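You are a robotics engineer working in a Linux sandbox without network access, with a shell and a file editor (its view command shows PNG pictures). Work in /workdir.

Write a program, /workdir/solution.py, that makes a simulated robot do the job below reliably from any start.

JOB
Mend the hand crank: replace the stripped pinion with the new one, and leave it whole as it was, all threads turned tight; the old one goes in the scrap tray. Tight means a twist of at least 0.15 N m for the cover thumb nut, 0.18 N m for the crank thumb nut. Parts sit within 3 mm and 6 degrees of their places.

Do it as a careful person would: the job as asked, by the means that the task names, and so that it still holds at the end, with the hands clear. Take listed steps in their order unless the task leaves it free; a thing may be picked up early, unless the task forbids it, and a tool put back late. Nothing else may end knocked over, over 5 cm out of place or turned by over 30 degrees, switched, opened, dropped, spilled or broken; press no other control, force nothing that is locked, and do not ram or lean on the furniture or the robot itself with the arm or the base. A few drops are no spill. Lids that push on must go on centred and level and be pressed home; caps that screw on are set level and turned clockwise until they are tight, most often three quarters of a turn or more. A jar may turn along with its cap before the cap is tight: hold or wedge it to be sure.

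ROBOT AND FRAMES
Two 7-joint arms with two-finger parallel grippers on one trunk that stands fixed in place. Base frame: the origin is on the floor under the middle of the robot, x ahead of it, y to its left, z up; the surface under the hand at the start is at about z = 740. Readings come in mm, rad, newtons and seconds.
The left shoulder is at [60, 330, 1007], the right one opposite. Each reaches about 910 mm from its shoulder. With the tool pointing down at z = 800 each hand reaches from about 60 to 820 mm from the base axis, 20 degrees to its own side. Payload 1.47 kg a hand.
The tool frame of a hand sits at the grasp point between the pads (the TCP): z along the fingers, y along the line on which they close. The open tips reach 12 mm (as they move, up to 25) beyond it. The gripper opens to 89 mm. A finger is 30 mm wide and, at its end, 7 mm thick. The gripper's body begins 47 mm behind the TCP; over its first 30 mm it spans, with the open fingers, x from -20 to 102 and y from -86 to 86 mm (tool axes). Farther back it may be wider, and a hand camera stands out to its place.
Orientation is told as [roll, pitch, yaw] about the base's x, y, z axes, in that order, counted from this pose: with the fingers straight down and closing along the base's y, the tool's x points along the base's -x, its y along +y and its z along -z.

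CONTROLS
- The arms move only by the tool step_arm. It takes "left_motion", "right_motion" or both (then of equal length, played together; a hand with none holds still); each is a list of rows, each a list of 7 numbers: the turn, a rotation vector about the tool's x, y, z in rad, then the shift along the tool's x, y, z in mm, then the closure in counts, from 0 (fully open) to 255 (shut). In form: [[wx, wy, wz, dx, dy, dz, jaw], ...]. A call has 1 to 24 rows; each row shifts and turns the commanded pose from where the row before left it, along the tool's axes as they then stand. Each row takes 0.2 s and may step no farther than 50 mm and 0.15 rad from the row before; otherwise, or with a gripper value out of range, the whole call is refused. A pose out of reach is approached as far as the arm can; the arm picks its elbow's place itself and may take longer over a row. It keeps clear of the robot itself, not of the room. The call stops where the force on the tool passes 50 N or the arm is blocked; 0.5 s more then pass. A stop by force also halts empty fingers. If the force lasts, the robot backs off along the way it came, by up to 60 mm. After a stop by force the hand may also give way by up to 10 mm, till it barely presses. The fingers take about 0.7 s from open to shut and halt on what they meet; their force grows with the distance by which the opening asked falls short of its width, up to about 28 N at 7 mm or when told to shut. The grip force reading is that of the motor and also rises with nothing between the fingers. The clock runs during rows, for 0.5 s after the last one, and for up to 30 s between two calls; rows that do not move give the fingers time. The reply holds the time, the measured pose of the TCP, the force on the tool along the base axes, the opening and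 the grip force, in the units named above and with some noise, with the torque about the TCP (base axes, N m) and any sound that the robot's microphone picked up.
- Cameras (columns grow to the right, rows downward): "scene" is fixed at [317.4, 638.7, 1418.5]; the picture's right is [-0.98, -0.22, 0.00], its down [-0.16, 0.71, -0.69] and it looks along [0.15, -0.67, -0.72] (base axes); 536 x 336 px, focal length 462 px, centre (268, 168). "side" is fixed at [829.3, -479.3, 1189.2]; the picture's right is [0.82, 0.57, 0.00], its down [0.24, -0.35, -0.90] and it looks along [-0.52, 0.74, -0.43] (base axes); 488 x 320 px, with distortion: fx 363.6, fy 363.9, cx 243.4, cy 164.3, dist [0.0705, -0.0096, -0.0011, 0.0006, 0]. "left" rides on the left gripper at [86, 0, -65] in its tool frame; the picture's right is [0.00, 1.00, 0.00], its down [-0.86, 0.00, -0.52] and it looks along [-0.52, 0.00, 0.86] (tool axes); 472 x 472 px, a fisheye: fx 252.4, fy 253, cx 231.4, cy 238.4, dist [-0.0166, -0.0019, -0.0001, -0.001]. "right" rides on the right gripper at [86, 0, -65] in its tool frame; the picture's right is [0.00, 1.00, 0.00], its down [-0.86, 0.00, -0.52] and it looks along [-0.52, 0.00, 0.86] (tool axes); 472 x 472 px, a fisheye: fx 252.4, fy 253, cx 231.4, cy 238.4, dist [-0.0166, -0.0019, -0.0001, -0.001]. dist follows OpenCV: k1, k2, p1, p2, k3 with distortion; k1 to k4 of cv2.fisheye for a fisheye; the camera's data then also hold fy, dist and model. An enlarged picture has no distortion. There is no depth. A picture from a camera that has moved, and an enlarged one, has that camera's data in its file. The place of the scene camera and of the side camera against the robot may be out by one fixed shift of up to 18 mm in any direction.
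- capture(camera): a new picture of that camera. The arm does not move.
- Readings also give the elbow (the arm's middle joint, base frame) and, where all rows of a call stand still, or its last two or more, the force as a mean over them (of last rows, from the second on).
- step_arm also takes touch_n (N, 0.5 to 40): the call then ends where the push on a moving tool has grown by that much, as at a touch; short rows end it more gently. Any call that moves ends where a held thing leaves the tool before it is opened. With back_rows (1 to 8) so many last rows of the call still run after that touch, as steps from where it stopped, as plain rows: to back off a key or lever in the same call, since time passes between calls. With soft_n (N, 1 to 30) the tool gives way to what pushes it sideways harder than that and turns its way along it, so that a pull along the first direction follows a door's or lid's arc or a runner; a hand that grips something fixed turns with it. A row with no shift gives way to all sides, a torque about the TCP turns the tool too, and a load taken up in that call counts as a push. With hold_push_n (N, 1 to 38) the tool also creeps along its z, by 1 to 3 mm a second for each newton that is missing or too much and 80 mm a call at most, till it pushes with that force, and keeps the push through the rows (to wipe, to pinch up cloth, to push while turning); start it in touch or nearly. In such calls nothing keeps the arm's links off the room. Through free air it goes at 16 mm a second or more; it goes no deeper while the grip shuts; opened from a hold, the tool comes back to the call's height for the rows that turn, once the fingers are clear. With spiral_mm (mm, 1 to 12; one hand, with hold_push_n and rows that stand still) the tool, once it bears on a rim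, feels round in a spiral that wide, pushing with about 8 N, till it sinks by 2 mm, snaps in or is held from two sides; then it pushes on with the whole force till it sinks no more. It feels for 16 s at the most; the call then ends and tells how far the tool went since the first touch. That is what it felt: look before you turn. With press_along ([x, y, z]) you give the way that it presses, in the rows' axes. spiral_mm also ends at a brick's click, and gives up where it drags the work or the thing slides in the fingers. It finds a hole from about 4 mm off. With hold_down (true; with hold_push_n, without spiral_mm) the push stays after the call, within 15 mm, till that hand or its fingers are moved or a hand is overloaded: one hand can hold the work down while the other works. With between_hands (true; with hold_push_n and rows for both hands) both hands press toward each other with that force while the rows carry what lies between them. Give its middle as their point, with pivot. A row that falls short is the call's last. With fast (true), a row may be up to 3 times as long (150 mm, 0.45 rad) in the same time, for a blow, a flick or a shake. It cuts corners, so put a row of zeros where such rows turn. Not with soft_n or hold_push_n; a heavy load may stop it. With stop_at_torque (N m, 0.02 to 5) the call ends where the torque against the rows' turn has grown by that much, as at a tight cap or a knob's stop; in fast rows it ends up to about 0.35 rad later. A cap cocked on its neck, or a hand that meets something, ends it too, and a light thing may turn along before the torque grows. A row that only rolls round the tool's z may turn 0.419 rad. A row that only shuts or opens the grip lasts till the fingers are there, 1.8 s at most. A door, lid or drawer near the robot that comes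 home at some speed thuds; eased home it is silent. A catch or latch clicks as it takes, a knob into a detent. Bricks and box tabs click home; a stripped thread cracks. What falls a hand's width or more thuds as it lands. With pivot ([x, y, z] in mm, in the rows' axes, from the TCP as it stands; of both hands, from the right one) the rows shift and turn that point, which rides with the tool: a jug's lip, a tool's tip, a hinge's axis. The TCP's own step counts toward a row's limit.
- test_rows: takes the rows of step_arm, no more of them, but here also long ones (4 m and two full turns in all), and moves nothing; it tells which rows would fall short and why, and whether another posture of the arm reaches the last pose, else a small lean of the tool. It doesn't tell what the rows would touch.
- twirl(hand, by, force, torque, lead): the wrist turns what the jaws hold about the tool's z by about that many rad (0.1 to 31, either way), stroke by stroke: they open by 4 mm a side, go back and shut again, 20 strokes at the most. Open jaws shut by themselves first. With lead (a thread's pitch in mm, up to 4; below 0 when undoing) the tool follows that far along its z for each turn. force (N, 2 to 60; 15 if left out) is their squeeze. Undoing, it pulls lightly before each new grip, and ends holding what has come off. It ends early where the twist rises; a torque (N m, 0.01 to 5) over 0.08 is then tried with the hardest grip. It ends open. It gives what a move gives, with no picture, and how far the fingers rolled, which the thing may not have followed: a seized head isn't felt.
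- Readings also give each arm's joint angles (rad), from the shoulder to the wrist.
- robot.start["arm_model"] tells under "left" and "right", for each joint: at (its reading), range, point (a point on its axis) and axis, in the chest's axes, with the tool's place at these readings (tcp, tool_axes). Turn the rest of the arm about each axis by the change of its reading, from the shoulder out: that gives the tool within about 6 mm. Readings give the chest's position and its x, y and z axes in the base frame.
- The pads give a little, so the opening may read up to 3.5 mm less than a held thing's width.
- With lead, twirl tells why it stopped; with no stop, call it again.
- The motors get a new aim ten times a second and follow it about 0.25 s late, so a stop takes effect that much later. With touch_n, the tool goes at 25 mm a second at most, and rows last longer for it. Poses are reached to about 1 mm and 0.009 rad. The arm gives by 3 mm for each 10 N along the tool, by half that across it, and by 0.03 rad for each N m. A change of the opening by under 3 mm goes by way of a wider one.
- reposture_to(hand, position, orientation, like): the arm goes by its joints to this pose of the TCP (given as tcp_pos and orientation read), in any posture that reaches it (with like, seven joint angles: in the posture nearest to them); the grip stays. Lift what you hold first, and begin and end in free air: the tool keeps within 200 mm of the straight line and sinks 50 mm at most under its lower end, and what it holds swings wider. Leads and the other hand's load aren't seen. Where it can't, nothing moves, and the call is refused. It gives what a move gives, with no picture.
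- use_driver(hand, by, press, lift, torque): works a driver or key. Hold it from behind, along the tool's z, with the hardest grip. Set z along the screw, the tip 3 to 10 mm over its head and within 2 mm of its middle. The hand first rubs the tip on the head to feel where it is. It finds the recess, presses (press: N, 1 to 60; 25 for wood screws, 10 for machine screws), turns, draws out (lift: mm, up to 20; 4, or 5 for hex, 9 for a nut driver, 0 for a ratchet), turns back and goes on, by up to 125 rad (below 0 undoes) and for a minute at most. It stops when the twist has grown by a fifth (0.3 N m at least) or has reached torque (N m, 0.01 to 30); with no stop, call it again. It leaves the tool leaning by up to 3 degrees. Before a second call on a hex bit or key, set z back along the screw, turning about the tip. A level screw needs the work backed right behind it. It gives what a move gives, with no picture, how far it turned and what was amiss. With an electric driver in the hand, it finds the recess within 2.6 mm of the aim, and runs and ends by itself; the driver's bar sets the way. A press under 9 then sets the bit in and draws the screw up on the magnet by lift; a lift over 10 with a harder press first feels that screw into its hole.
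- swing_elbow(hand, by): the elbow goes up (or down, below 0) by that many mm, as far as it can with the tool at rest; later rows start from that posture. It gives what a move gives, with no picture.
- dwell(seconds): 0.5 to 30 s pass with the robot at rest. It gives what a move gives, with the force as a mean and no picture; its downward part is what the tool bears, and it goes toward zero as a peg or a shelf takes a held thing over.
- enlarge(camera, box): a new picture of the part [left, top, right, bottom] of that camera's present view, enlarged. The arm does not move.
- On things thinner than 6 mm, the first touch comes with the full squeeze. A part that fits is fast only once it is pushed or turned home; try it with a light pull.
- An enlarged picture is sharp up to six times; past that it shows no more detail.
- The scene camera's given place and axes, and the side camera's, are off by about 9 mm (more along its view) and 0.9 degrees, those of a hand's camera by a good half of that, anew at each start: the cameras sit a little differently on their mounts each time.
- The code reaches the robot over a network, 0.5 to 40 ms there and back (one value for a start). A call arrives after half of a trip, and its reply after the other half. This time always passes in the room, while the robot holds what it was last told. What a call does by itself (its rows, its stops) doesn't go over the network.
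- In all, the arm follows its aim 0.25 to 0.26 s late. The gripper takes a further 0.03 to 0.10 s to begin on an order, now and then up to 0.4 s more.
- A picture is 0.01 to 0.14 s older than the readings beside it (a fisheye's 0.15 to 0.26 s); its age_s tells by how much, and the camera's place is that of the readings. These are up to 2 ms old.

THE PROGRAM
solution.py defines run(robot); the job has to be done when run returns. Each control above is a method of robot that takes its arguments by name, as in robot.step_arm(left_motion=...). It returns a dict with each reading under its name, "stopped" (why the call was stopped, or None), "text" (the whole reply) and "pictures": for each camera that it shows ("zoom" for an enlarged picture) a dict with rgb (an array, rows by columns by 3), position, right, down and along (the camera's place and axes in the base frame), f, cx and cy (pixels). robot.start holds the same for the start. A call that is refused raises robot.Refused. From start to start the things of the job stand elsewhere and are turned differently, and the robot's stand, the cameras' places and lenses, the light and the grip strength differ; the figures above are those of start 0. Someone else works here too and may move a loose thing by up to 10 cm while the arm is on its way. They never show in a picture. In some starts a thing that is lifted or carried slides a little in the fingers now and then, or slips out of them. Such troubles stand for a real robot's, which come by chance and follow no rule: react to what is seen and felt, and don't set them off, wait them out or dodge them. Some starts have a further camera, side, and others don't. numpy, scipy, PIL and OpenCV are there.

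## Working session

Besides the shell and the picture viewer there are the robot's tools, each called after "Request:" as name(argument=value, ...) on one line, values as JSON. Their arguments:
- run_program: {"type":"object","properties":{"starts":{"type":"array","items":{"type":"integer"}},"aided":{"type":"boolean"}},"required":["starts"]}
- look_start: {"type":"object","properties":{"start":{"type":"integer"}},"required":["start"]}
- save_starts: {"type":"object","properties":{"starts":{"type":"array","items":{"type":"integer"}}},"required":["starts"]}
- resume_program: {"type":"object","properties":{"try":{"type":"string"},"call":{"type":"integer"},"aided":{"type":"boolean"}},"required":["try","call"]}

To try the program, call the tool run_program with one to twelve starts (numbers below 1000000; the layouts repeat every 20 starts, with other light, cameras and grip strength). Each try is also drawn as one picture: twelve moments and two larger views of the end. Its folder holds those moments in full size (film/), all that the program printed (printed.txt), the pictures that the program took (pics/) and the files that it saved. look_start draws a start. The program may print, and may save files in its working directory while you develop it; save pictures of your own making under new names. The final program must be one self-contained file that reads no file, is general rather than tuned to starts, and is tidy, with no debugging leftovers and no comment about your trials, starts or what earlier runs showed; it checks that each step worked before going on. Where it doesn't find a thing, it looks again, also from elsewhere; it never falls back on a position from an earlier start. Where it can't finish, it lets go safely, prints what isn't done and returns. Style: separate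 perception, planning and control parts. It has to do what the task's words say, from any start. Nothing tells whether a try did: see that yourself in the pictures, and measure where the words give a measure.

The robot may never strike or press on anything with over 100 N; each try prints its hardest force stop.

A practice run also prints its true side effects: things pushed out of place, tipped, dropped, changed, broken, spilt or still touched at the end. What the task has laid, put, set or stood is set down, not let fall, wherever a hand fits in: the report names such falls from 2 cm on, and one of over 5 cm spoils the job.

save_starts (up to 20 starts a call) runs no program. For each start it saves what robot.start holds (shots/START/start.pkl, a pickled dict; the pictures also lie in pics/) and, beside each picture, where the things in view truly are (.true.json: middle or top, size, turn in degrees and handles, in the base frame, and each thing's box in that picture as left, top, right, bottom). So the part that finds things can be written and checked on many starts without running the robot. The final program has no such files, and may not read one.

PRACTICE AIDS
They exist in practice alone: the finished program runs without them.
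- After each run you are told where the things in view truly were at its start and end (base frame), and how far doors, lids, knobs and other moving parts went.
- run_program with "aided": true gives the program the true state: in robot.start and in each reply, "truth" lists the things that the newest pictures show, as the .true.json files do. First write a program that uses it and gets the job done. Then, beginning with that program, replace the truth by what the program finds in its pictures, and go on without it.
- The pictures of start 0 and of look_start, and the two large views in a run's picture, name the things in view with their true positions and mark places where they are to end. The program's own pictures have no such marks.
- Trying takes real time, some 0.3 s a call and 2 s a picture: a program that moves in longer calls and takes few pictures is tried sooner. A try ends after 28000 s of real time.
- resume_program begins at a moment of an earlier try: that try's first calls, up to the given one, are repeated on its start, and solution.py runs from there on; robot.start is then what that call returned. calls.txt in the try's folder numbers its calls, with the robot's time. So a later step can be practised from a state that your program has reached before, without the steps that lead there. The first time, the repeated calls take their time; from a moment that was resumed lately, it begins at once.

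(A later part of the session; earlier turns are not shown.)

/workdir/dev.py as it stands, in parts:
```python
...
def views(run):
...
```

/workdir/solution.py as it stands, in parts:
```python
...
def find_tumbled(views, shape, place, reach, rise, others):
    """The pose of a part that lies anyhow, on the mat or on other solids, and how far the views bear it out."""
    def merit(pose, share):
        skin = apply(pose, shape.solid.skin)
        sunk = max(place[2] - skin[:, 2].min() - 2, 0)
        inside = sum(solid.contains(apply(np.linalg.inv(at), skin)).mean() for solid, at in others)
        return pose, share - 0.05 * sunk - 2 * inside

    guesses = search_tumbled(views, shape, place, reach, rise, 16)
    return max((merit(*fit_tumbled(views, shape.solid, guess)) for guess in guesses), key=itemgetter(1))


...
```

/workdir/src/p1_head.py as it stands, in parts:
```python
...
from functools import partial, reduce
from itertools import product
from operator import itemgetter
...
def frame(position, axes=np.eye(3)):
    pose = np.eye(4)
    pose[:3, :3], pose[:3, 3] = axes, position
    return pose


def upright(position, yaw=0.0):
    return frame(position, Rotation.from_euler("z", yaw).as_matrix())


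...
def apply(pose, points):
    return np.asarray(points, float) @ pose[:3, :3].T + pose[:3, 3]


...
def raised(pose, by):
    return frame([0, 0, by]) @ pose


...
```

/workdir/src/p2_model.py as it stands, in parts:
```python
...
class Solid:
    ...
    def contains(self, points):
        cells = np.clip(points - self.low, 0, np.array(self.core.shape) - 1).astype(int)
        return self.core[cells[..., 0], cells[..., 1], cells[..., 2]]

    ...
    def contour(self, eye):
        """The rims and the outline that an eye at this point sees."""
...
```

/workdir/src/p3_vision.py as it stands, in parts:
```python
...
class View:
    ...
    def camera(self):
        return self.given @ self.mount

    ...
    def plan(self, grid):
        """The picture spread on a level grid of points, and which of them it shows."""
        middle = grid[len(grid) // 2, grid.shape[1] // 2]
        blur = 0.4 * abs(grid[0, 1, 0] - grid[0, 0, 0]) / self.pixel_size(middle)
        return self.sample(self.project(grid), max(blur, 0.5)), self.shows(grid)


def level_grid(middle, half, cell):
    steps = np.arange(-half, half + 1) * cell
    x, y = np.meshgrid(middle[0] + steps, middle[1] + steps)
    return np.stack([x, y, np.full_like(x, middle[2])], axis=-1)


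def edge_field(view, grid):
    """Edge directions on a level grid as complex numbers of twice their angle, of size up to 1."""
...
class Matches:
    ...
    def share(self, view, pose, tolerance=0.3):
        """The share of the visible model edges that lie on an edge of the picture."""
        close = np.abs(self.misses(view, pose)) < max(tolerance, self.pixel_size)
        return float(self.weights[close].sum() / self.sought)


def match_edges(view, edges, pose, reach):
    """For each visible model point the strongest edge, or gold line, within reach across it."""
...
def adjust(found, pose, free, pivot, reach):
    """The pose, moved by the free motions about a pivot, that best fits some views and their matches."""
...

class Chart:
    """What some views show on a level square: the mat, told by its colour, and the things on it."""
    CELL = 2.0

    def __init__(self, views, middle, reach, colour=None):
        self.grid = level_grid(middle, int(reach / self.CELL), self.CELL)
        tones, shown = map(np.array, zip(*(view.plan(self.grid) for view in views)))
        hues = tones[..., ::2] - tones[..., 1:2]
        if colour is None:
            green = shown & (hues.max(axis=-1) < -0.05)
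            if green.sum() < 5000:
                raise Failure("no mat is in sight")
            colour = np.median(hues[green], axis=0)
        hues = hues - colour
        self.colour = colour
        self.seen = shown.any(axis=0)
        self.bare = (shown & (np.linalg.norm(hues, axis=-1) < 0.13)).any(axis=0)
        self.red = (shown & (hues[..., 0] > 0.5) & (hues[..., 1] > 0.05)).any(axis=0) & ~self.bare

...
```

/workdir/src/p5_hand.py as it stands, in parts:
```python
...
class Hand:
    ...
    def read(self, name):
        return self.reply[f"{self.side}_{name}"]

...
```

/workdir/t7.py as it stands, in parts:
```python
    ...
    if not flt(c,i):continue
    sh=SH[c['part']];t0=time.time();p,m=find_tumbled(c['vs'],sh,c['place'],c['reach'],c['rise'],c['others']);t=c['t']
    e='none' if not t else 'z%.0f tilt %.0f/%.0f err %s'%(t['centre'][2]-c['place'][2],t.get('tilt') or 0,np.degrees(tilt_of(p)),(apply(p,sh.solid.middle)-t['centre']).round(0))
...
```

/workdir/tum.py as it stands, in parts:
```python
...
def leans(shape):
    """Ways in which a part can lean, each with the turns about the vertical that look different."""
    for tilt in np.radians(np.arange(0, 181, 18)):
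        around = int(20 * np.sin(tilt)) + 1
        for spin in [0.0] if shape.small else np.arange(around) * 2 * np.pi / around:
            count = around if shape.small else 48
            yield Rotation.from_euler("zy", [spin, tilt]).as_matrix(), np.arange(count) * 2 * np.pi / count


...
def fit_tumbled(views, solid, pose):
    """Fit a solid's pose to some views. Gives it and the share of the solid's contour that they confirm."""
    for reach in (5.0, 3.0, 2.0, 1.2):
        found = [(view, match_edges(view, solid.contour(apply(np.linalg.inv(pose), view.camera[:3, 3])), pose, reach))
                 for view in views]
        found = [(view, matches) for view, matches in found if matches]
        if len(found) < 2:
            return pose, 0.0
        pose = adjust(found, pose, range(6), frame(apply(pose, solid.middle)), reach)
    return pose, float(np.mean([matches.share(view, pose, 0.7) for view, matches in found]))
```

View /workdir/v/a.png

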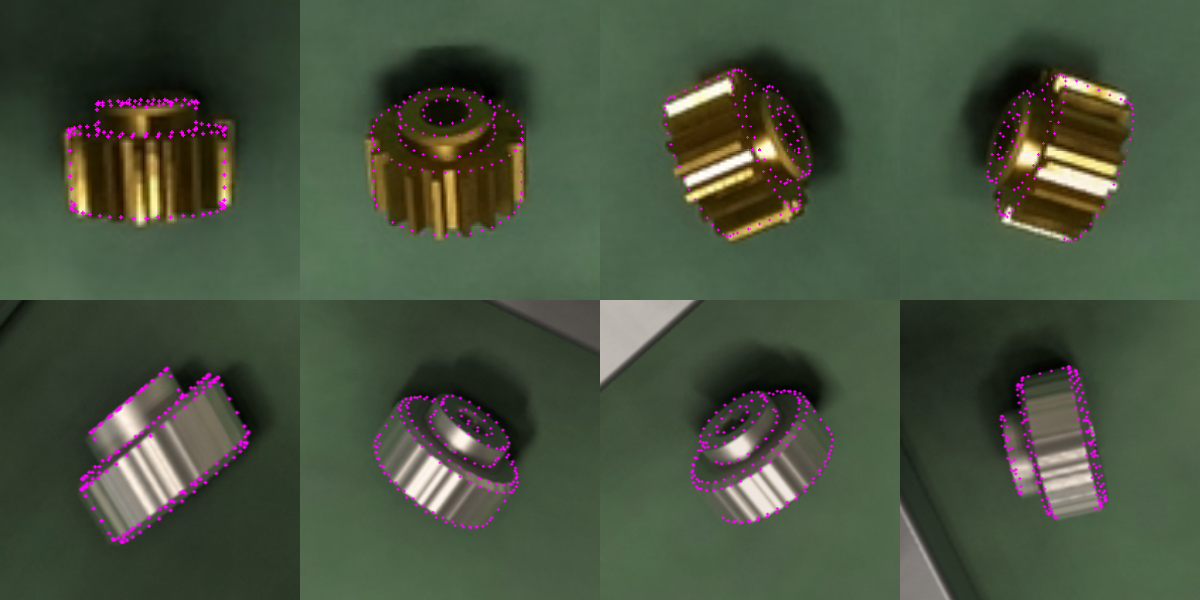

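```bash
cd /workdir; cat > src/p3b_tumbled.py <<'EOF'


def evidence(view, colour, corner, levels, width, cell):
    """For each cell of a box, how well a view shows an edge in each of eight directions, and no mat, there."""
    half, layers = width // 2, []
    for level in range(levels):
        grid = level_grid(corner + np.array([half, half, level]) * cell, half, cell)
        edges = edge_field(view, grid)
        layers.append([*(-(edges * np.exp(-2j * k * np.pi / 8)).real for k in range(8)),
                       -1.0 * is_mat(*view.plan(grid), colour)])
    return (100 * np.swapaxes(layers, 0, 1)).astype(np.int16)


def leans(shape):
    """Ways in which a part can lean, each with the turns about the vertical that look different."""
    for tilt in np.radians(np.arange(0, 181, 18)):
        around = int(20 * np.sin(tilt)) + 1
        for spin in [0.0] if shape.small else np.arange(around) * 2 * np.pi / around:
            count = around if shape.small else 40
            yield Rotation.from_euler("zy", [spin, tilt]).as_matrix(), np.arange(count) * 2 * np.pi / count


def search_tumbled(views, colour, shape, place, reach, rise):
    """Rough poses, the likeliest first, of a part within reach of a place on the mat and up to some rise over it."""
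    solid, cell = shape.solid, 2.0 if shape.small else 3.0
    margin, span, levels = int(solid.extent / cell) + 2, int(reach / cell), int(rise / cell) + 2
    corner = place - np.array([span + margin, span + margin, 1]) * cell
    volumes = [evidence(view, colour, corner, levels + 2 * margin, 2 * (span + margin) + 1, cell) for view in views]
    sights = np.array([view.camera[:3, 3] - place - [0, 0, rise / 2] for view in views])
    inner = np.argwhere(solid.core) + solid.low + 0.5
    inner = inner[np.linspace(0, len(inner) - 1, 32).astype(int)]
    sources, found = np.arange(128) % len(views), []
    for axes, yaws in leans(shape):
        lean = frame(-axes @ solid.middle, axes)
        lean = raised(lean, -apply(lean, solid.skin)[:, 2].min())
        edges = solid.contour(apply(np.linalg.inv(lean), [0, 0, 300]))
        picks = np.linspace(0, len(edges.points) - 1, 96).astype(int)
        points, tangents = np.vstack([edges.points[picks], inner]), edges.tangents[picks]
        for yaw in yaws:
            pose = upright([0, 0, 0], yaw) @ lean
            cells = np.maximum(np.round(apply(pose, points) / cell).astype(int) + [margin, margin, 0], 0)
            along, sight = tangents @ pose[:3, :3].T, sights[sources[:96]]
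            along -= along[:, 2:] / sight[:, 2:] * sight
            kinds = np.r_[np.round(np.arctan2(along[:, 1], along[:, 0]) * 8 / np.pi).astype(int) % 8, [8] * 32]
            score = np.zeros((levels, 2 * span + 1, 2 * span + 1), np.int16)
            for source, kind, (x, y, z) in zip(sources, kinds, cells):
                score += volumes[source][kind, z:z + levels, y:y + 2 * span + 1, x:x + 2 * span + 1]
            for _ in range(3):
                z, y, x = np.unravel_index(score.argmax(), score.shape)
                found.append((score[z, y, x], frame(corner + np.array([x + margin, y + margin, z]) * cell) @ pose))
                score[:, max(y - 3, 0):y + 4, max(x - 3, 0):x + 4] = -20000
    return [pose for _, pose in sorted(found, key=itemgetter(0), reverse=True)]


def distinct(shape, poses):
    """Those of the poses that are unlike all before them."""
    marks = shape.solid.middle + ([[0, 0, 0], [0, 0, 14]] if shape.small else 30 * np.eye(3))
    kept = np.empty((0, *marks.shape))
    for pose in poses:
        if np.all(np.linalg.norm(kept - apply(pose, marks), axis=-1).max(axis=-1) > (6 if shape.small else 11)):
            kept = np.vstack([kept, [apply(pose, marks)]])
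            yield pose


def fit_tumbled(views, solid, pose):
    """Fit a solid's pose to some views. Gives it and the share of the solid's contour that they confirm."""
    for reach in (4.0, 3.0, 2.0, 1.2):
        found = [(view, match_edges(view, solid.contour(apply(np.linalg.inv(pose), view.camera[:3, 3])), pose, reach))
                 for view in views]
        found = [(view, matches) for view, matches in found if matches]
        if len(found) < 2:
            return pose, 0.0
        pose = adjust(found, pose, range(6), frame(apply(pose, solid.middle)), reach)
    return pose, float(np.mean([matches.share(view, pose, 0.7) for view, matches in found]))


def find_tumbled(views, colour, shape, place, reach, rise, others):
    """The pose of a part that lies anyhow, on the mat or on other solids, and how far the views bear it out."""
    def overlap(pose):
        skin = apply(pose, shape.solid.skin)
        return sum(solid.contains(apply(np.linalg.inv(at), skin)).mean() for solid, at in others)

    def merit(pose, share):
        sunk = max(place[2] - apply(pose, shape.solid.skin)[:, 2].min() - 2, 0)
        return pose, share - 0.05 * sunk - 2 * overlap(pose)

    guesses = (pose for pose in distinct(shape, search_tumbled(views, colour, shape, place, reach, rise))
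               if overlap(pose) < 0.2)
    fits = (merit(*fit_tumbled(views, shape.solid, guess)) for guess in islice(guesses, 30))
    return max(fits, key=itemgetter(1), default=(None, 0.0))
EOF
python3 - <<'EOF'
p='/workdir/src/p3_vision.py';s=open(p).read()
s=s.replace('''class Chart:''','''def hues_of(tones):
    return tones[..., ::2] - tones[..., 1:2]


def is_mat(tones, shown, colour):
    return shown & (np.linalg.norm(hues_of(tones) - colour, axis=-1) < 0.13)


class Chart:''')
s=s.replace("        hues = tones[..., ::2] - tones[..., 1:2]\n","        hues = hues_of(tones)\n")
s=s.replace("self.bare = (shown & (np.linalg.norm(hues, axis=-1) < 0.13)).any(axis=0)","self.bare = is_mat(tones, shown, colour).any(axis=0)")
open(p,'w').write(s)
p='/workdir/src/p1_head.py';s=open(p).read()
s=s.replace("import product","import islice, product")
open(p,'w').write(s)
EOF
sed -i "s/find_tumbled(c\['vs'\],sh/find_tumbled(c['vs'],c['vs'][0].d['colour'],sh/" t7.py; time python3 t7.py '02[45]*' "c['t'] is not None and i not in (1,3,5,6,10,16)"
```

```text
0 02421 v21 crank thu R18 m=0.77 z7 tilt 180/179 err [ 0. -0. -1.] 4s
2 02426 v27 crank arm R33 m=0.63 z13 tilt 87/90 err [ 1.  2. -2.] 16s
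4 02427 v27 crank arm R33 m=0.71 z30 tilt 4/3 err [ 1.  1. -0.] 16s
7 02427 v61 gear cove R33 m=0.67 z17 tilt 0/0 err [-1.  0.  0.] 17s
8 02427 v67 stripped  R18 m=0.74 z12 tilt 90/90 err [ 0. -0. -1.] 3s
9 02427 v73 new pinio R18 m=0.73 z12 tilt 90/92 err [ 0. -0.  0.] 3s
11 02531 v39 cover thu R116 m=0.31 z13 tilt 90/61 err [-61. 143.   6.] 17s
15 02531 v57 cover thu R18 m=0.82 z13 tilt 90/91 err [ 1. -1. -0.] 7s
20 02531 v79 cover thu R18 m=0.77 z7 tilt 180/178 err [-0.  0. -0.] 8s
21 02531 v116 gear cove R33 m=0.53 z17 tilt 0/1 err [ 1. -0. -1.] 24s
22 02532 v112 crank thu R19 m=0.75 z7 tilt 180/179 err [ 1.  1. -0.] 7s
real	2m6.372s
user	2m2.920s
sys	0m1.992s
```

```bash
cd /workdir && ls && wc -l src/* hooks.py && cat build.sh && cat cfg.json
```

```text
arm.py
base.py
build.sh
cal.pkl
cal17.pkl
cfg.json
collect1.py
collect2.py
dev.py
e1.py
e2.py
ev.sh
exp.py
exp1.py
f1.py
f2.py
fitm.py
hooks.py
lg.sh
mont.py
pics
prm.pkl
prm1.pkl
prog.py
rg.sh
runs
shots
show.sh
solution.py
src
src_v1
start0
sum.py
sv.py
t1.py
t10.py
t2.py
t3.py
t4.py
t5.py
t6.py
t7.py
t8.py
t9.py
tum.py
v
   79 src/p1_head.py
  233 src/p2_model.py
  339 src/p3_vision.py
   90 src/p3b_tumbled.py
  283 src/p4_plan.py
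  184 src/p5_hand.py
  599 src/p6_work.py
  119 hooks.py
 1926 total
#!/bin/bash
cd /workdir; cat $(LC_ALL=C ls src/p*.py) > solution.py; [ "$1" = final ] || cat hooks.py >> solution.py; python3 -c "import solution" && wc -l solution.py
{}
```

```bash
cd /workdir && cat src/p1_head.py src/p2_model.py
```

```text
"""Mend the hand crank: take it apart, swap the pinion and put it together again.

Lengths are in mm and angles in rad. A pose is a 4 x 4 matrix in the base frame.
"""
from contextlib import suppress
from dataclasses import dataclass, field, replace
from functools import partial, reduce
from itertools import islice, product
from operator import itemgetter

import cv2
import numpy as np
from scipy.ndimage import binary_erosion, maximum_filter1d
from scipy.optimize import least_squares
from scipy.spatial import cKDTree
from scipy.spatial.transform import Rotation


class Failure(Exception):
    """A step could not be done."""


# ================================================================ geometry

def wrap(angle, period=2 * np.pi):
    return (angle + period / 2) % period - period / 2


def heading(angle):
    return np.array([np.cos(angle), np.sin(angle), 0.0])


def frame(position, axes=np.eye(3)):
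    pose = np.eye(4)
    pose[:3, :3], pose[:3, 3] = axes, position
    return pose


def upright(position, yaw=0.0):
    return frame(position, Rotation.from_euler("z", yaw).as_matrix())


def pitched(position, yaw, pitch):
    return frame(position, Rotation.from_euler("yz", [pitch, yaw]).as_matrix())


def twist(motion):
    """The pose made of a shift (first three numbers) and a rotation vector."""
    return frame(motion[:3], Rotation.from_rotvec(motion[3:]).as_matrix())


def apply(pose, points):
    return np.asarray(points, float) @ pose[:3, :3].T + pose[:3, 3]


def yaw_of(pose):
    return np.arctan2(pose[1, 0], pose[0, 0])


def levelled(pose):
    return upright(pose[:3, 3], yaw_of(pose))


def raised(pose, by):
    return frame([0, 0, by]) @ pose


def tilt_of(pose):
    return np.arccos(np.clip(pose[2, 2], -1, 1))


def at_height(point, z):
    return np.array([point[0], point[1], z], float)


def distance(a, b):
    """The distance between two points, seen from above."""
    return float(np.hypot(a[0] - b[0], a[1] - b[1]))


# ================================================================ the things

OPENINGS = (0, 18.5, 26, 36.9, 54, 88.7)


def closure(opening):
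    return float(np.interp(opening, OPENINGS, (255, 200, 180, 150, 100, 0)))


def tip_reach(opening):
    """How far the fingertips reach beyond the TCP."""
    return float(np.interp(opening, OPENINGS, (24.3, 25.4, 25.1, 24.5, 22.2, 12.5)))


@dataclass
class Edges:
    """Points along a thing's edges. Those with a wall are seen only from the side that it faces."""
    points: np.ndarray
    tangents: np.ndarray
    walls: np.ndarray
    lines: np.ndarray
    weights: np.ndarray

    def __add__(self, other):
        return Edges(*(np.concatenate(pair) for pair in zip(vars(self).values(), vars(other).values())))

    def where(self, test):
        keep = test(*self.points.T)
        return Edges(*(values[keep] for values in vars(self).values()))

    def moved(self, pose):
        axes = pose[:3, :3].T
        return Edges(apply(pose, self.points), self.tangents @ axes, self.walls @ axes, self.lines, self.weights)

    def paired(self):
        """These edges and their mirror image across the x axis."""
        return self + self.moved(np.diag([1.0, -1, 1, 1]))

    def facing(self, pose, eye):
        sight = apply(np.linalg.inv(pose), eye) - self.points
        sight /= np.linalg.norm(sight, axis=1, keepdims=True)
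        return ~self.walls.any(axis=1) | ((self.walls * sight).sum(axis=1) > 0.1)


def trace(corners, z, spacing=2.0, wall=False, line=False, weight=1.0):
    """Edges along a chain of corners at height z; with wall, they are seen only from its right."""
    corners = np.asarray(corners, float)
    lengths = np.r_[0, np.cumsum(np.linalg.norm(np.diff(corners, axis=0), axis=1))]
    count = max(round(lengths[-1] / spacing), 1)
    places = (np.arange(count) + 0.5) * lengths[-1] / count

    def at(s):
        return np.column_stack([np.interp(s, lengths, c) for c in corners.T] + [np.full(count, float(z))])

    tangents = at(places + 0.01) - at(places - 0.01)
    tangents /= np.linalg.norm(tangents, axis=1, keepdims=True)
    return Edges(at(places), tangents, wall * np.cross(tangents, [0, 0, 1]), np.full(count, line),
                 np.full(count, weight))


def arc(radius, x=0.0, y=0.0, first=0.0, last=360.0):
    angles = np.radians(np.linspace(first, last, 121))
    return np.column_stack([x + radius * np.cos(angles), y + radius * np.sin(angles)])


def box(x0, x1, y0, y1):
    return np.array([[x0, y0], [x1, y0], [x1, y1], [x0, y1], [x0, y0]], float)


def circle(radius, z, x=0.0, y=0.0, **kind):
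    return trace(arc(radius, x, y), z, min(0.3 * radius, 1.5), **kind)


def casing(inset=0.0):
    """The outline that the cover and the casting under it share, without the ears."""
    corners = np.vstack([arc(18.9 - inset, 48, 0, -61.4, 61.4), arc(41.9 - inset, 0, 0, 61.4, 298.6)])
    return np.vstack([corners, corners[:1]])


EAR = np.vstack([[50.4, 23.5], arc(8.5, 46, 41, -13.7, 166.3), [35.1, 32.3]])


def casing_edges(z):
    return trace(casing(), z).where(lambda x, y, _: (x < 30) | (x > 52)) + trace(EAR, z).paired()


def pinion_edges():
    corners = [[10.65, -1.16], [13.3, -0.6], [13.3, 0.6], [10.65, 1.16], [10.4, 2.55]]
    tooth = reduce(Edges.__add__, (trace(corners[k:k + 2], 12, 3.0) for k in range(4)))
    teeth = reduce(Edges.__add__, (tooth.moved(upright([0, 0, 0], k * np.pi / 9)) for k in range(18)))
    return teeth + circle(7, 16) + circle(4, 16) + circle(8.05, 15.1, wall=True)


def nut_edges(radius, bore):
    return (circle(radius - 0.87, 14) + circle(bore, 14, weight=2.0)
            + circle(radius, 12.8, wall=True) + circle(radius, 4.8, wall=True))


class Solid:
    """A thing made of upright slabs, less some hollows; each is an outline and two heights."""

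    def __init__(self, slabs, hollows=()):
        corners = np.vstack([outline for outline, _, _ in slabs])
        self.low = np.floor(np.r_[corners.min(axis=0), 0]) - 2
        high = np.r_[corners.max(axis=0), max(top for _, _, top in slabs)] + 3
        filled = np.zeros((high - self.low).astype(int)[::-1], np.uint8)
        for fill, (outline, bottom, top) in [(1, slab) for slab in slabs] + [(0, hollow) for hollow in hollows]:
            for layer in filled[bottom + 2:top + 2]:
                cv2.fillPoly(layer, [np.round((outline - self.low[:2] - 0.5) * 16).astype(np.int32)], fill, shift=4)
        self.core = binary_erosion(filled).T
        self.walls = [(trace(outline, bottom, wall=True), top - bottom) for outline, bottom, top in slabs]
        self.rims = reduce(Edges.__add__, (self._rim(outline, z, side) for outline, *heights in (*slabs, *hollows)
                                           for z, side in zip(heights, (-1, 1))))
        surface = np.argwhere((filled.T > 0) & ~self.core) + self.low + 0.5
        self.skin = surface[np.unique(surface // 5, axis=0, return_index=True)[1]]
        self.skin = np.vstack([self.skin, self.rims.points[::2]])
        self.middle = (self.skin.min(axis=0) + self.skin.max(axis=0)) / 2
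        self.radius, self.top = np.hypot(*self.skin[:, :2].T).max(), self.skin[:, 2].max()
        self.extent = np.linalg.norm(self.skin - self.middle, axis=1).max()

    def _rim(self, outline, z, side):
        rim = trace(outline, z, wall=True)
        sharp = ~self.contains(rim.points - 3.5 * rim.walls + [0, 0, 2 * side])
        return replace(rim, walls=0 * rim.walls).where(lambda *_: sharp)

    def contains(self, points):
        cells = np.clip(points - self.low, 0, np.array(self.core.shape) - 1).astype(int)
        return self.core[cells[..., 0], cells[..., 1], cells[..., 2]]

    def hides(self, points, eye):
        sight = eye - points
        sight /= np.linalg.norm(sight, axis=1, keepdims=True)
        return self.contains(points + np.geomspace(1, 100, 28)[:, None, None] * sight).any(axis=0)

    def contour(self, eye):
        """The rims and the outline that an eye at this point sees."""
        edges = self.rims
        for wall, height in self.walls:
            facing = ((eye - wall.points) * wall.walls).sum(axis=1) > 0
            turning = facing != np.roll(facing, 1)
            for foot in (wall.points + np.roll(wall.points, 1, axis=0))[turning] / 2:
                edges += trace([[0, 0], [height, 0]], 0).moved(twist([*foot, 0, -np.pi / 2, 0]))
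        return edges.where(lambda *_: ~self.hides(edges.points, eye))


def nut_solid(radius, collar, bore):
    return Solid([(arc(radius), 5, 13), (arc(radius - 0.9), 4, 14), (arc(collar), 0, 4)], [(arc(bore), 0, 14)])


def ears(bottom, top):
    return [(np.vstack([EAR, EAR[:1]]), bottom, top), (np.vstack([EAR, EAR[:1]])[::-1] * [1, -1], bottom, top)]


def across(centre, width, step=180.0, first=0.0):
    """Level grips through a point of a part, every so many degrees: their frames (closing along y) and width."""
    return [(upright(centre, np.radians(angle)), width) for angle in np.arange(first, first + 360, step)]


@dataclass(eq=False)
class Shape:
    """A kind of part. Its origin is at the foot of its bore, and x points from the axle to the pinion."""
    edges: Edges  # the exact ones, seen from above
    solid: Solid
    grips: list  # for taking it however it lies
    grip: np.ndarray  # the hand's pose for working with it
    width: float  # between the fingers, in that grip
    period: float  # the turn after which it fits again, 0 if it is round
    entry: float  # how far over its seat it begins to slide on
    lead: float = 0.0  # of its thread
    torque: float = 0.0  # at which it is tight
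    stance: np.ndarray = field(default_factory=lambda: np.eye(4))  # how it rests on the mat

    @property
    def small(self):
        return self.solid.radius < 20


STUDS = (upright([46, 41, 0]), upright([46, -41, 0]))

CRANK_NUT = Shape(nut_edges(13.2, 4.27), nut_solid(13.2, 7.6, 4.3), across([0, 0, 9], 26.7, 15),
                  grip=upright([0, 0, 28]), width=26.7, period=0, entry=12, lead=1.25, torque=0.18)
COVER_NUT = Shape(nut_edges(12.21, 3.28), nut_solid(12.2, 6.8, 3.3), across([0, 0, 9], 24.7, 15),
                  grip=upright([0, 0, 28]), width=24.7, period=0, entry=11, lead=1.0, torque=0.15)
PINION = Shape(pinion_edges(), Solid([(arc(12.6), 0, 12), (arc(8), 12, 16)], [(arc(4), 0, 16)]),
               across([0, 0, 6], 23.8, 15),
               grip=upright([5, 0, 28]), width=23.8, period=np.pi / 9, entry=16)
COVER = Shape(trace(casing(5.45), 23.3, line=True, weight=2.0) + casing_edges(23)
              + circle(3.5, 23, 46, 41).paired() + circle(10.75, 34),
              Solid([(casing(), 0, 23), (arc(17), 23, 34), *ears(19, 23)],
                    [(casing(3), 0, 20), (arc(10.75), 20, 34), (arc(3.5, 46, 41), 19, 23), (arc(3.5, 46, -41), 19, 23)]),
              across([0, 0, 29], 34.0, 15) + across([0, 0, 12], 83.8)
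              + across([46, 41, 21], 17.0, first=76.3) + across([46, -41, 21], 17.0, first=-76.3),
              grip=upright([0, 0, 49.5]), width=34.0, period=2 * np.pi, entry=36)
CRANK_ARM = Shape(trace([[11, -11.9], [31.9, -11.9], [31.9, 11.9], [11, 11.9]], 16, 1.5)
                  + trace([[31.9, -10], [31.9, 10]], 5, 1.5, wall=True) + circle(12, 16) + circle(4.25, 16)
                  + trace([[-14, 9.56], [-60, 8.3]], 12).paired() + circle(8, 61.2, -71.9)
                  + trace(arc(6.24, -71.9, 0, -80, 80), 12.8, 1.0, wall=True),
                  Solid([(arc(13), 0, 16), (box(6, 32, -12.6, 12.6), 4, 16),
                         (np.vstack([[-6, -10.2], [-6, 10.2], arc(8.4, -72, 0, 90, 270), [-6, -10.2]]), 4, 12),
                         *((arc(radius, -72), bottom, top) for radius, bottom, top in
                           ((6.8, 12, 20), (8, 20, 28), (9.2, 28, 36), (10, 36, 54), (8.8, 54, 62)))],
                        [(arc(4.25), 0, 16)]),
                  across([12, 0, 9], 26.0) + across([-30, 0, 8], 19.0) + across([-72, 0, 44], 20.0, 15),
                  grip=upright([12, 0, 28]), width=26.0, period=2 * np.pi, entry=28,
                  stance=twist([0, 0, 0.8, 0, -0.075, 0]))

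PLATE_EDGES = trace(box(-43.7, 83.7, -49.8, 49.8), 15.2, 3.0).where(lambda x, y, z: (x > -43) | (abs(y) > 25))
AXLE_EDGES = circle(3, 88)
STUD_EDGES = circle(2, 58, 46, 41).paired()
HUB_EDGES = circle(8.8, 60)
PIN_EDGES = circle(2.45, 42, 48) + circle(7.05, 26, 48).where(lambda x, y, z: x > 44)
GEARBOX_EDGES = casing_edges(24).where(lambda x, y, z: x > -5) + circle(30.9, 36)
BODY = Solid([(box(-44, 84, -50, 50), 0, 16), (box(-83, -40, -15, 15), 16, 24), (casing(), 16, 24), *ears(16, 24),
              (arc(37), 26, 36), (arc(9.5), 24, 60), (arc(4), 60, 88), (arc(7, 48), 24, 26), (arc(3.5, 48), 26, 42),
              *((arc(radius, 46, y), 24, top) for radius, top in ((4.5, 43), (3, 58)) for y in (41, -41))])
TRAY = Solid([(box(-55, 55, -40, 40), 0, 22)], [(box(-52, 52, -37, 37), 4, 22)])
TRAY_SIZE = np.array([110.0, 80.0, 22.0])
TRAY_FLOOR = 4.0


@dataclass(eq=False)
class Part:
    """A part, its seat in the body's frame, and its pose where it lies loose."""
    name: str
    shape: Shape
    seat: np.ndarray
    loose: np.ndarray = None
    held: bool = False

    @property
    def seated(self):
        return self.loose is None and not self.held
```

```bash
cd /workdir && cat src/p3_vision.py
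```

```text
# ================================================================ perception

def camera_pose(picture):
    axes = np.column_stack([picture["right"], picture["down"], picture["along"]])
    return frame(picture["position"], Rotation.from_matrix(axes).as_matrix())


def project(lens, camera, points):
    """The pixels at which a camera with this lens and pose shows some points."""
    local = apply(np.linalg.inv(camera), points)
    if lens.get("model") == "fisheye":
        radius = np.hypot(local[..., 0], local[..., 1]) + 1e-9
        angle = np.minimum(np.arctan2(radius, local[..., 2]), 1.4)
        scale = angle * np.polyval([*lens["dist"][::-1], 1], angle ** 2) / radius
    else:
        scale = 1 / np.maximum(local[..., 2], 1)
    return local[..., :2] * scale[..., None] * [lens["f"], lens.get("fy", lens["f"])] + [lens["cx"], lens["cy"]]


def behind_hand(hand, opening, eye, points):
    """Which points the gripper hides from its own camera."""
    to_hand = np.linalg.inv(hand)
    eye, local = apply(to_hand, eye), apply(to_hand, points)
    hidden = np.zeros(local.shape[:-1], bool)
    for x in (16, 0, -16):
        share = (eye[0] - x) / np.maximum(eye[0] - local[..., 0], 1e-6)
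        crossing = eye + share[..., None] * (local - eye)
        aside = np.abs(crossing[..., 1]) - opening / 2
        above = crossing[..., 2] + tip_reach(opening) + 2
        finger = (aside > -0.5) & (aside < 11 + 0.6 * above) & (above > 0)
        hidden |= (share < 1) & (finger | (above > 65))
    return hidden


class View:
    """A picture and the pose of its camera; mount is the error of that camera's given place."""

    def __init__(self, picture, mount, hand, opening):
        self.picture, self.mount, self.hand, self.opening = picture, mount, hand, opening
        self.given = camera_pose(picture)
        self.tones = {0: np.log(np.asarray(picture["rgb"], np.float32) + 20)}
        self.open = np.ones(self.tones[0].shape[:2], np.uint8)

    @property
    def camera(self):
        return self.given @ self.mount

    def project(self, points):
        return project(self.picture, self.camera, points)

    def block(self, points):
        """Leave out the part of the picture that a thing with these corners fills, and a rim round it."""
        points = np.vstack([points + 2 * heading(angle) for angle in np.arange(4) * np.pi / 2])
        cv2.fillConvexPoly(self.open, cv2.convexHull(self.project(points).astype(np.int32)), 0)

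    def shows(self, points, margin=3):
        """Which points lie in the picture and are not behind the hand or its load."""
        pixels = self.project(points)
        size = np.array(self.open.shape[::-1])
        shown = np.all((pixels > margin) & (pixels < size - margin), axis=-1)
        if self.picture.get("model") == "fisheye":
            shown &= np.linalg.norm(pixels - size / 2, axis=-1) < 0.53 * size[0]
        cells = np.clip(pixels, 0, size - 1).astype(int)
        hidden = behind_hand(self.hand, self.opening, self.camera[:3, 3], points)
        return shown & ~hidden & (self.open[cells[..., 1], cells[..., 0]] > 0)

    def sample(self, pixels, blur=0.0):
        blur = round(blur, 1)
        if blur not in self.tones:
            self.tones[blur] = cv2.GaussianBlur(self.tones[0], (0, 0), blur)
        return cv2.remap(self.tones[blur], (pixels - 0.5).astype(np.float32), None, cv2.INTER_LINEAR,
                         borderMode=cv2.BORDER_REPLICATE)

    def pixel_size(self, point):
        """How many mm a pixel spans at that point."""
        return np.linalg.norm(point - self.camera[:3, 3]) / self.picture["f"]

    def plan(self, grid):
        """The picture spread on a level grid of points, and which of them it shows."""
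        middle = grid[len(grid) // 2, grid.shape[1] // 2]
        blur = 0.4 * abs(grid[0, 1, 0] - grid[0, 0, 0]) / self.pixel_size(middle)
        return self.sample(self.project(grid), max(blur, 0.5)), self.shows(grid)


def level_grid(middle, half, cell):
    steps = np.arange(-half, half + 1) * cell
    x, y = np.meshgrid(middle[0] + steps, middle[1] + steps)
    return np.stack([x, y, np.full_like(x, middle[2])], axis=-1)


def edge_field(view, grid):
    """Edge directions on a level grid as complex numbers of twice their angle, of size up to 1."""
    tone, shown = view.plan(grid)
    across, along = (cv2.Sobel(tone, cv2.CV_32F, *order) / 8 for order in ((1, 0), (0, 1)))
    slope = across + 1j * along
    edges = (slope ** 2).sum(axis=-1) / ((np.abs(slope) ** 2).sum(axis=-1) + 0.06 ** 2) * shown
    return cv2.GaussianBlur(edges.real, (0, 0), 0.7) + 1j * cv2.GaussianBlur(edges.imag, (0, 0), 0.7)


def search(view, edges, guess, reach, yaws=(0.0,), cell=1.0):
    """The level pose within reach of the guess, turned by one of the yaws, whose edges fit best."""
    span = int(np.ceil(reach / cell))
    half = span + int(np.hypot(*edges.points[:, :2].T).max() / cell) + 2
    origin = guess[:3, 3]
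    levels = np.round(edges.points[:, 2] / cell)
    fields = {level: edge_field(view, level_grid(origin + [0, 0, level * cell], half, cell))
              for level in np.unique(levels)}
    best_score, best = -np.inf, guess
    for turn in yaws:
        pose = upright(origin, yaw_of(guess) + turn)
        facing = edges.facing(pose, view.camera[:3, 3])
        cells = np.round((apply(pose, edges.points) - origin)[:, :2] / cell).astype(int) + half - span
        tangents = edges.tangents @ pose[:3, :3].T
        expected = -(tangents[:, 0] - 1j * tangents[:, 1]) ** 2 * edges.weights
        score = np.zeros((2 * span + 1, 2 * span + 1))
        for i in np.flatnonzero(facing):
            column, row = cells[i]
            score += (fields[levels[i]][row:row + 2 * span + 1, column:column + 2 * span + 1] * expected[i]).real
        score /= edges.weights[facing].sum()
        row, column = np.unravel_index(score.argmax(), score.shape)
        if score[row, column] > best_score:
            best_score = score[row, column]
            best = upright(origin + [(column - span) * cell, (row - span) * cell, 0], yaw_of(pose))
    return best, best_score


@dataclass
class Matches:
    """Points of a model with the picture's edges that were found across them."""
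    points: np.ndarray
    pixels: np.ndarray
    normals: np.ndarray
    weights: np.ndarray
    pixel_size: float
    sought: float

    def misses(self, view, pose):
        offsets = view.project(apply(pose, self.points)) - self.pixels
        return (offsets * self.normals).sum(axis=1) * self.pixel_size

    def share(self, view, pose, tolerance=0.3):
        """The share of the visible model edges that lie on an edge of the picture."""
        close = np.abs(self.misses(view, pose)) < max(tolerance, self.pixel_size)
        return float(self.weights[close].sum() / self.sought)


def match_edges(view, edges, pose, reach):
    """For each visible model point the strongest edge, or gold line, within reach across it."""
    points = apply(pose, edges.points)
    used = edges.facing(pose, view.camera[:3, 3]) & view.shows(points)
    if used.sum() < 12:
        return None
    size = view.pixel_size(points[used].mean(axis=0))
    pixels = view.project(points[used])
    along = view.project(points[used] + 0.2 * edges.tangents[used] @ pose[:3, :3].T) - pixels
    along /= np.linalg.norm(along, axis=1, keepdims=True) + 1e-9
    normals = along[:, ::-1] * [1, -1]
    width = int(np.clip(round(0.9 / size / 0.5), 3, 30))
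    count = int(np.ceil(max(reach / size, 1.5) / 0.5))
    steps = np.arange(-count - width, count + width + 1) * 0.5
    line = pixels[:, None] + steps[:, None] * normals[:, None]
    blur = max(0.7, 0.06 / size)
    profile = sum(view.sample(line + k * blur * along[:, None], blur) for k in (-1.5, 0, 1.5)) / 3
    inner = slice(width, -width)
    step = np.linalg.norm(np.roll(profile, -2, 1) - np.roll(profile, 2, 1), axis=-1)[:, inner] * blur
    gold = profile[..., 0] - 0.5 * profile[..., 2]
    gold = cv2.blur(gold, (width // 2 * 2 + 1, 1))
    ridge = (gold - np.maximum(np.roll(gold, width, 1), np.roll(gold, -width, 1)))[:, inner]
    strength = np.where(edges.lines[used, None], 2 * ridge, step)
    peaks = np.zeros_like(strength, bool)
    peaks[:, 1:-1] = (strength[:, 1:-1] >= strength[:, :-2]) & (strength[:, 1:-1] > strength[:, 2:])
    nearness = np.exp(-0.5 * (steps[inner] / steps[inner][-1]) ** 2)
    merit = np.where(peaks & (strength > 0.05), strength / (strength + 0.3) * nearness, 0)
    rows = np.flatnonzero(merit.max(axis=1) > 0)
    if len(rows) < 10:
        return None
    index = merit[rows].argmax(axis=1)
    before, peak, after = (strength[rows, index + k] for k in (-1, 0, 1))
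    offset = steps[inner][index] + 0.25 * (after - before) / (2 * peak - before - after)
    return Matches(edges.points[used][rows], pixels[rows] + offset[:, None] * normals[rows], normals[rows],
                   edges.weights[used][rows], size, edges.weights[used].sum())


X, Y, Z, ROLL, PITCH, YAW = range(6)


def adjust(found, pose, free, pivot, reach):
    """The pose, moved by the free motions about a pivot, that best fits some views and their matches."""
    steps = np.diag([1, 1, 1, 0.02, 0.02, 0.02])[list(free)]
    weights = np.concatenate([m.weights for _, m in found])

    def moved(motion):
        return pivot @ twist(motion) @ np.linalg.inv(pivot) @ pose

    def misses(motion):
        return np.concatenate([m.misses(view, moved(motion)) for view, m in found])

    start = misses(np.zeros(6))
    slopes = np.array([10 * (misses(0.1 * step) - start) for step in steps])
    values = np.zeros(len(steps))
    for _ in range(12):
        trust = weights / (1 + weights * ((start + values @ slopes) * 4 / reach) ** 2)
        values = np.linalg.solve(slopes * trust @ slopes.T + 1e-3 * np.eye(len(steps)), -slopes * trust @ start)
    return moved(values @ steps)


def refine(view, edges, pose, free, axes=np.eye(3), reaches=(1.6, 0.8, 0.5)):
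    """Fit a pose to the picture's edges by the free motions along some axes.

    Gives the pose and the share of the model's edges that the picture confirms.
    """
    for reach in reaches:
        matches = match_edges(view, edges, pose, reach)
        if matches is None:
            return pose, 0.0
        pose = adjust([(view, matches)], pose, free, frame(pose[:3, 3], axes), reach)
    return pose, matches.share(view, pose)


def fit_lying(view, shape, guess, reach, turn):
    """The level pose, within reach and turn of a guess, of a part that rests on something, and its share."""
    edges = shape.edges.moved(shape.stance)
    turn, step = min(turn, shape.period / 2), min(1.2 / shape.solid.radius, shape.period / 10 or 1.0)
    yaws = np.arange(-(turn // step), turn // step + 1) * step
    pose = search(view, edges, guess, reach, yaws, cell=0.5 if shape.small else 1.0)[0]
    return refine(view, edges, pose, (X, Y, YAW) if shape.period else (X, Y))


def fit_gripped(view, shape, guess):
    """The pose of a part between the fingers, where it may have slid and tipped, and its share."""
    free = (X, Y, Z, PITCH, YAW) if shape.period else (X, Y, Z, PITCH)
    fit = partial(refine, view, shape.edges, free=free, axes=view.hand[:3, :3], reaches=(2.0, 1.2, 0.6, 0.4))
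    best = fit(guess)
    for rise, pitch in ((0, 0), (-4, 0), (4, 0), (-8, 0), (-2, 0.2), (-2, -0.2), (-4, 0.45), (-4, -0.45)):
        if best[1] > 0.72:
            break
        tipped = view.hand @ twist([0, 0, 0, 0, pitch, 0]) @ np.linalg.inv(view.hand) @ guess
        lean = frame([0, 0, 0], levelled(guess)[:3, :3].T @ tipped[:3, :3])
        start = search(view, shape.edges.moved(lean), raised(levelled(guess), rise), 9, cell=0.7)[0]
        best = max(best, fit(start @ lean), key=lambda found: found[1])
    return best


def calibrate(views, poses, edges):
    """The camera's mounting error and the pose of a thing that was fitted in each of the views."""
    mount = np.eye(4)
    pose = upright(np.mean([p[:3, 3] for p in poses], axis=0), yaw_of(poses[0]))
    unit = np.array([1, 1, 1, 0.005, 0.005, 0.005, 1, 1, 1, 0.02])
    for reach in (0.8, 0.8, 0.5):
        found = [(view, match_edges(view, edges, p, reach)) for view, p in zip(views, poses)]
        found = [(view, matches) for view, matches in found if matches]

        def moved(values):
            values = values * unit
            return mount @ twist(values[:6]), upright(pose[:3, 3] + values[6:9], yaw_of(pose) + values[9])

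        def misses(values):
            trial_mount, trial_pose = moved(values)
            for view in views:
                view.mount = trial_mount
            return np.concatenate([m.misses(view, trial_pose) for view, m in found] + [0.02 * values])

        start = least_squares(misses, np.zeros(10)).x
        values = least_squares(misses, start, loss="cauchy", f_scale=0.2).x
        misses(values)
        mount, pose = moved(values)
        poses = [pose] * len(views)
    return mount, pose, float(np.mean([m.share(view, pose) for view, m in found]))


@dataclass
class Blob:
    """A patch that is not the mat's colour."""
    pose: np.ndarray
    size: np.ndarray
    area: float
    red: float
    points: np.ndarray


def hues_of(tones):
    return tones[..., ::2] - tones[..., 1:2]


def is_mat(tones, shown, colour):
    return shown & (np.linalg.norm(hues_of(tones) - colour, axis=-1) < 0.13)


class Chart:
    """What some views show on a level square: the mat, told by its colour, and the things on it."""
    CELL = 2.0

    def __init__(self, views, middle, reach, colour=None):
        self.grid = level_grid(middle, int(reach / self.CELL), self.CELL)
        tones, shown = map(np.array, zip(*(view.plan(self.grid) for view in views)))
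        hues = hues_of(tones)
        if colour is None:
            green = shown & (hues.max(axis=-1) < -0.05)
            if green.sum() < 5000:
                raise Failure("no mat is in sight")
            colour = np.median(hues[green], axis=0)
        hues = hues - colour
        self.colour = colour
        self.seen = shown.any(axis=0)
        self.bare = is_mat(tones, shown, colour).any(axis=0)
        self.red = (shown & (hues[..., 0] > 0.5) & (hues[..., 1] > 0.05)).any(axis=0) & ~self.bare

    def mat(self):
        """The lowest and the highest x and y of the mat."""
        bare = cv2.morphologyEx(self.bare.astype(np.uint8), cv2.MORPH_OPEN, np.ones((5, 5), np.uint8))
        labels, stats = cv2.connectedComponentsWithStats(bare)[1:3]
        points = self.grid[labels == 1 + stats[1:, cv2.CC_STAT_AREA].argmax()][:, :2]
        return np.percentile(points, 0.5, axis=0) - 2, np.percentile(points, 99.5, axis=0) + 2

    def blobs(self, mask):
        """The patches of a mask, largest first."""
        mask = cv2.morphologyEx(mask.astype(np.uint8), cv2.MORPH_OPEN, np.ones((3, 3), np.uint8))
        count, labels = cv2.connectedComponents(mask)
        found = []
        for patch in (labels == label for label in range(1, count)):
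            points = self.grid[patch]
            middle, size, angle = cv2.minAreaRect(points[:, :2].astype(np.float32))
            pose = upright([*middle, points[0, 2]], np.radians(angle + 90 * (size[1] > size[0])))
            found.append(Blob(pose, np.sort(size)[::-1] + self.CELL, patch.sum() * self.CELL ** 2,
                              self.red[patch].mean(), points))
        return sorted(found, key=lambda blob: -blob.area)

    def things(self, low, high):
        """The patches between two corners that are neither mat nor red."""
        inside = np.all((self.grid[..., :2] > low) & (self.grid[..., :2] < high), axis=-1)
        red = cv2.dilate(self.red.astype(np.uint8), np.ones((3, 3), np.uint8)) > 0
        return self.blobs(inside & self.seen & ~self.bare & ~red)

    def trays(self, low, high):
        """The red patches of the tray's size near the mat."""
        red = cv2.morphologyEx(self.red.astype(np.uint8), cv2.MORPH_CLOSE, np.ones((7, 7), np.uint8))
        return [blob for blob in self.blobs(red) if np.all(np.abs(blob.size - TRAY_SIZE[:2]) < 22)
                and np.all((blob.pose[:2, 3] > low - 40) & (blob.pose[:2, 3] < high + 40))]
```

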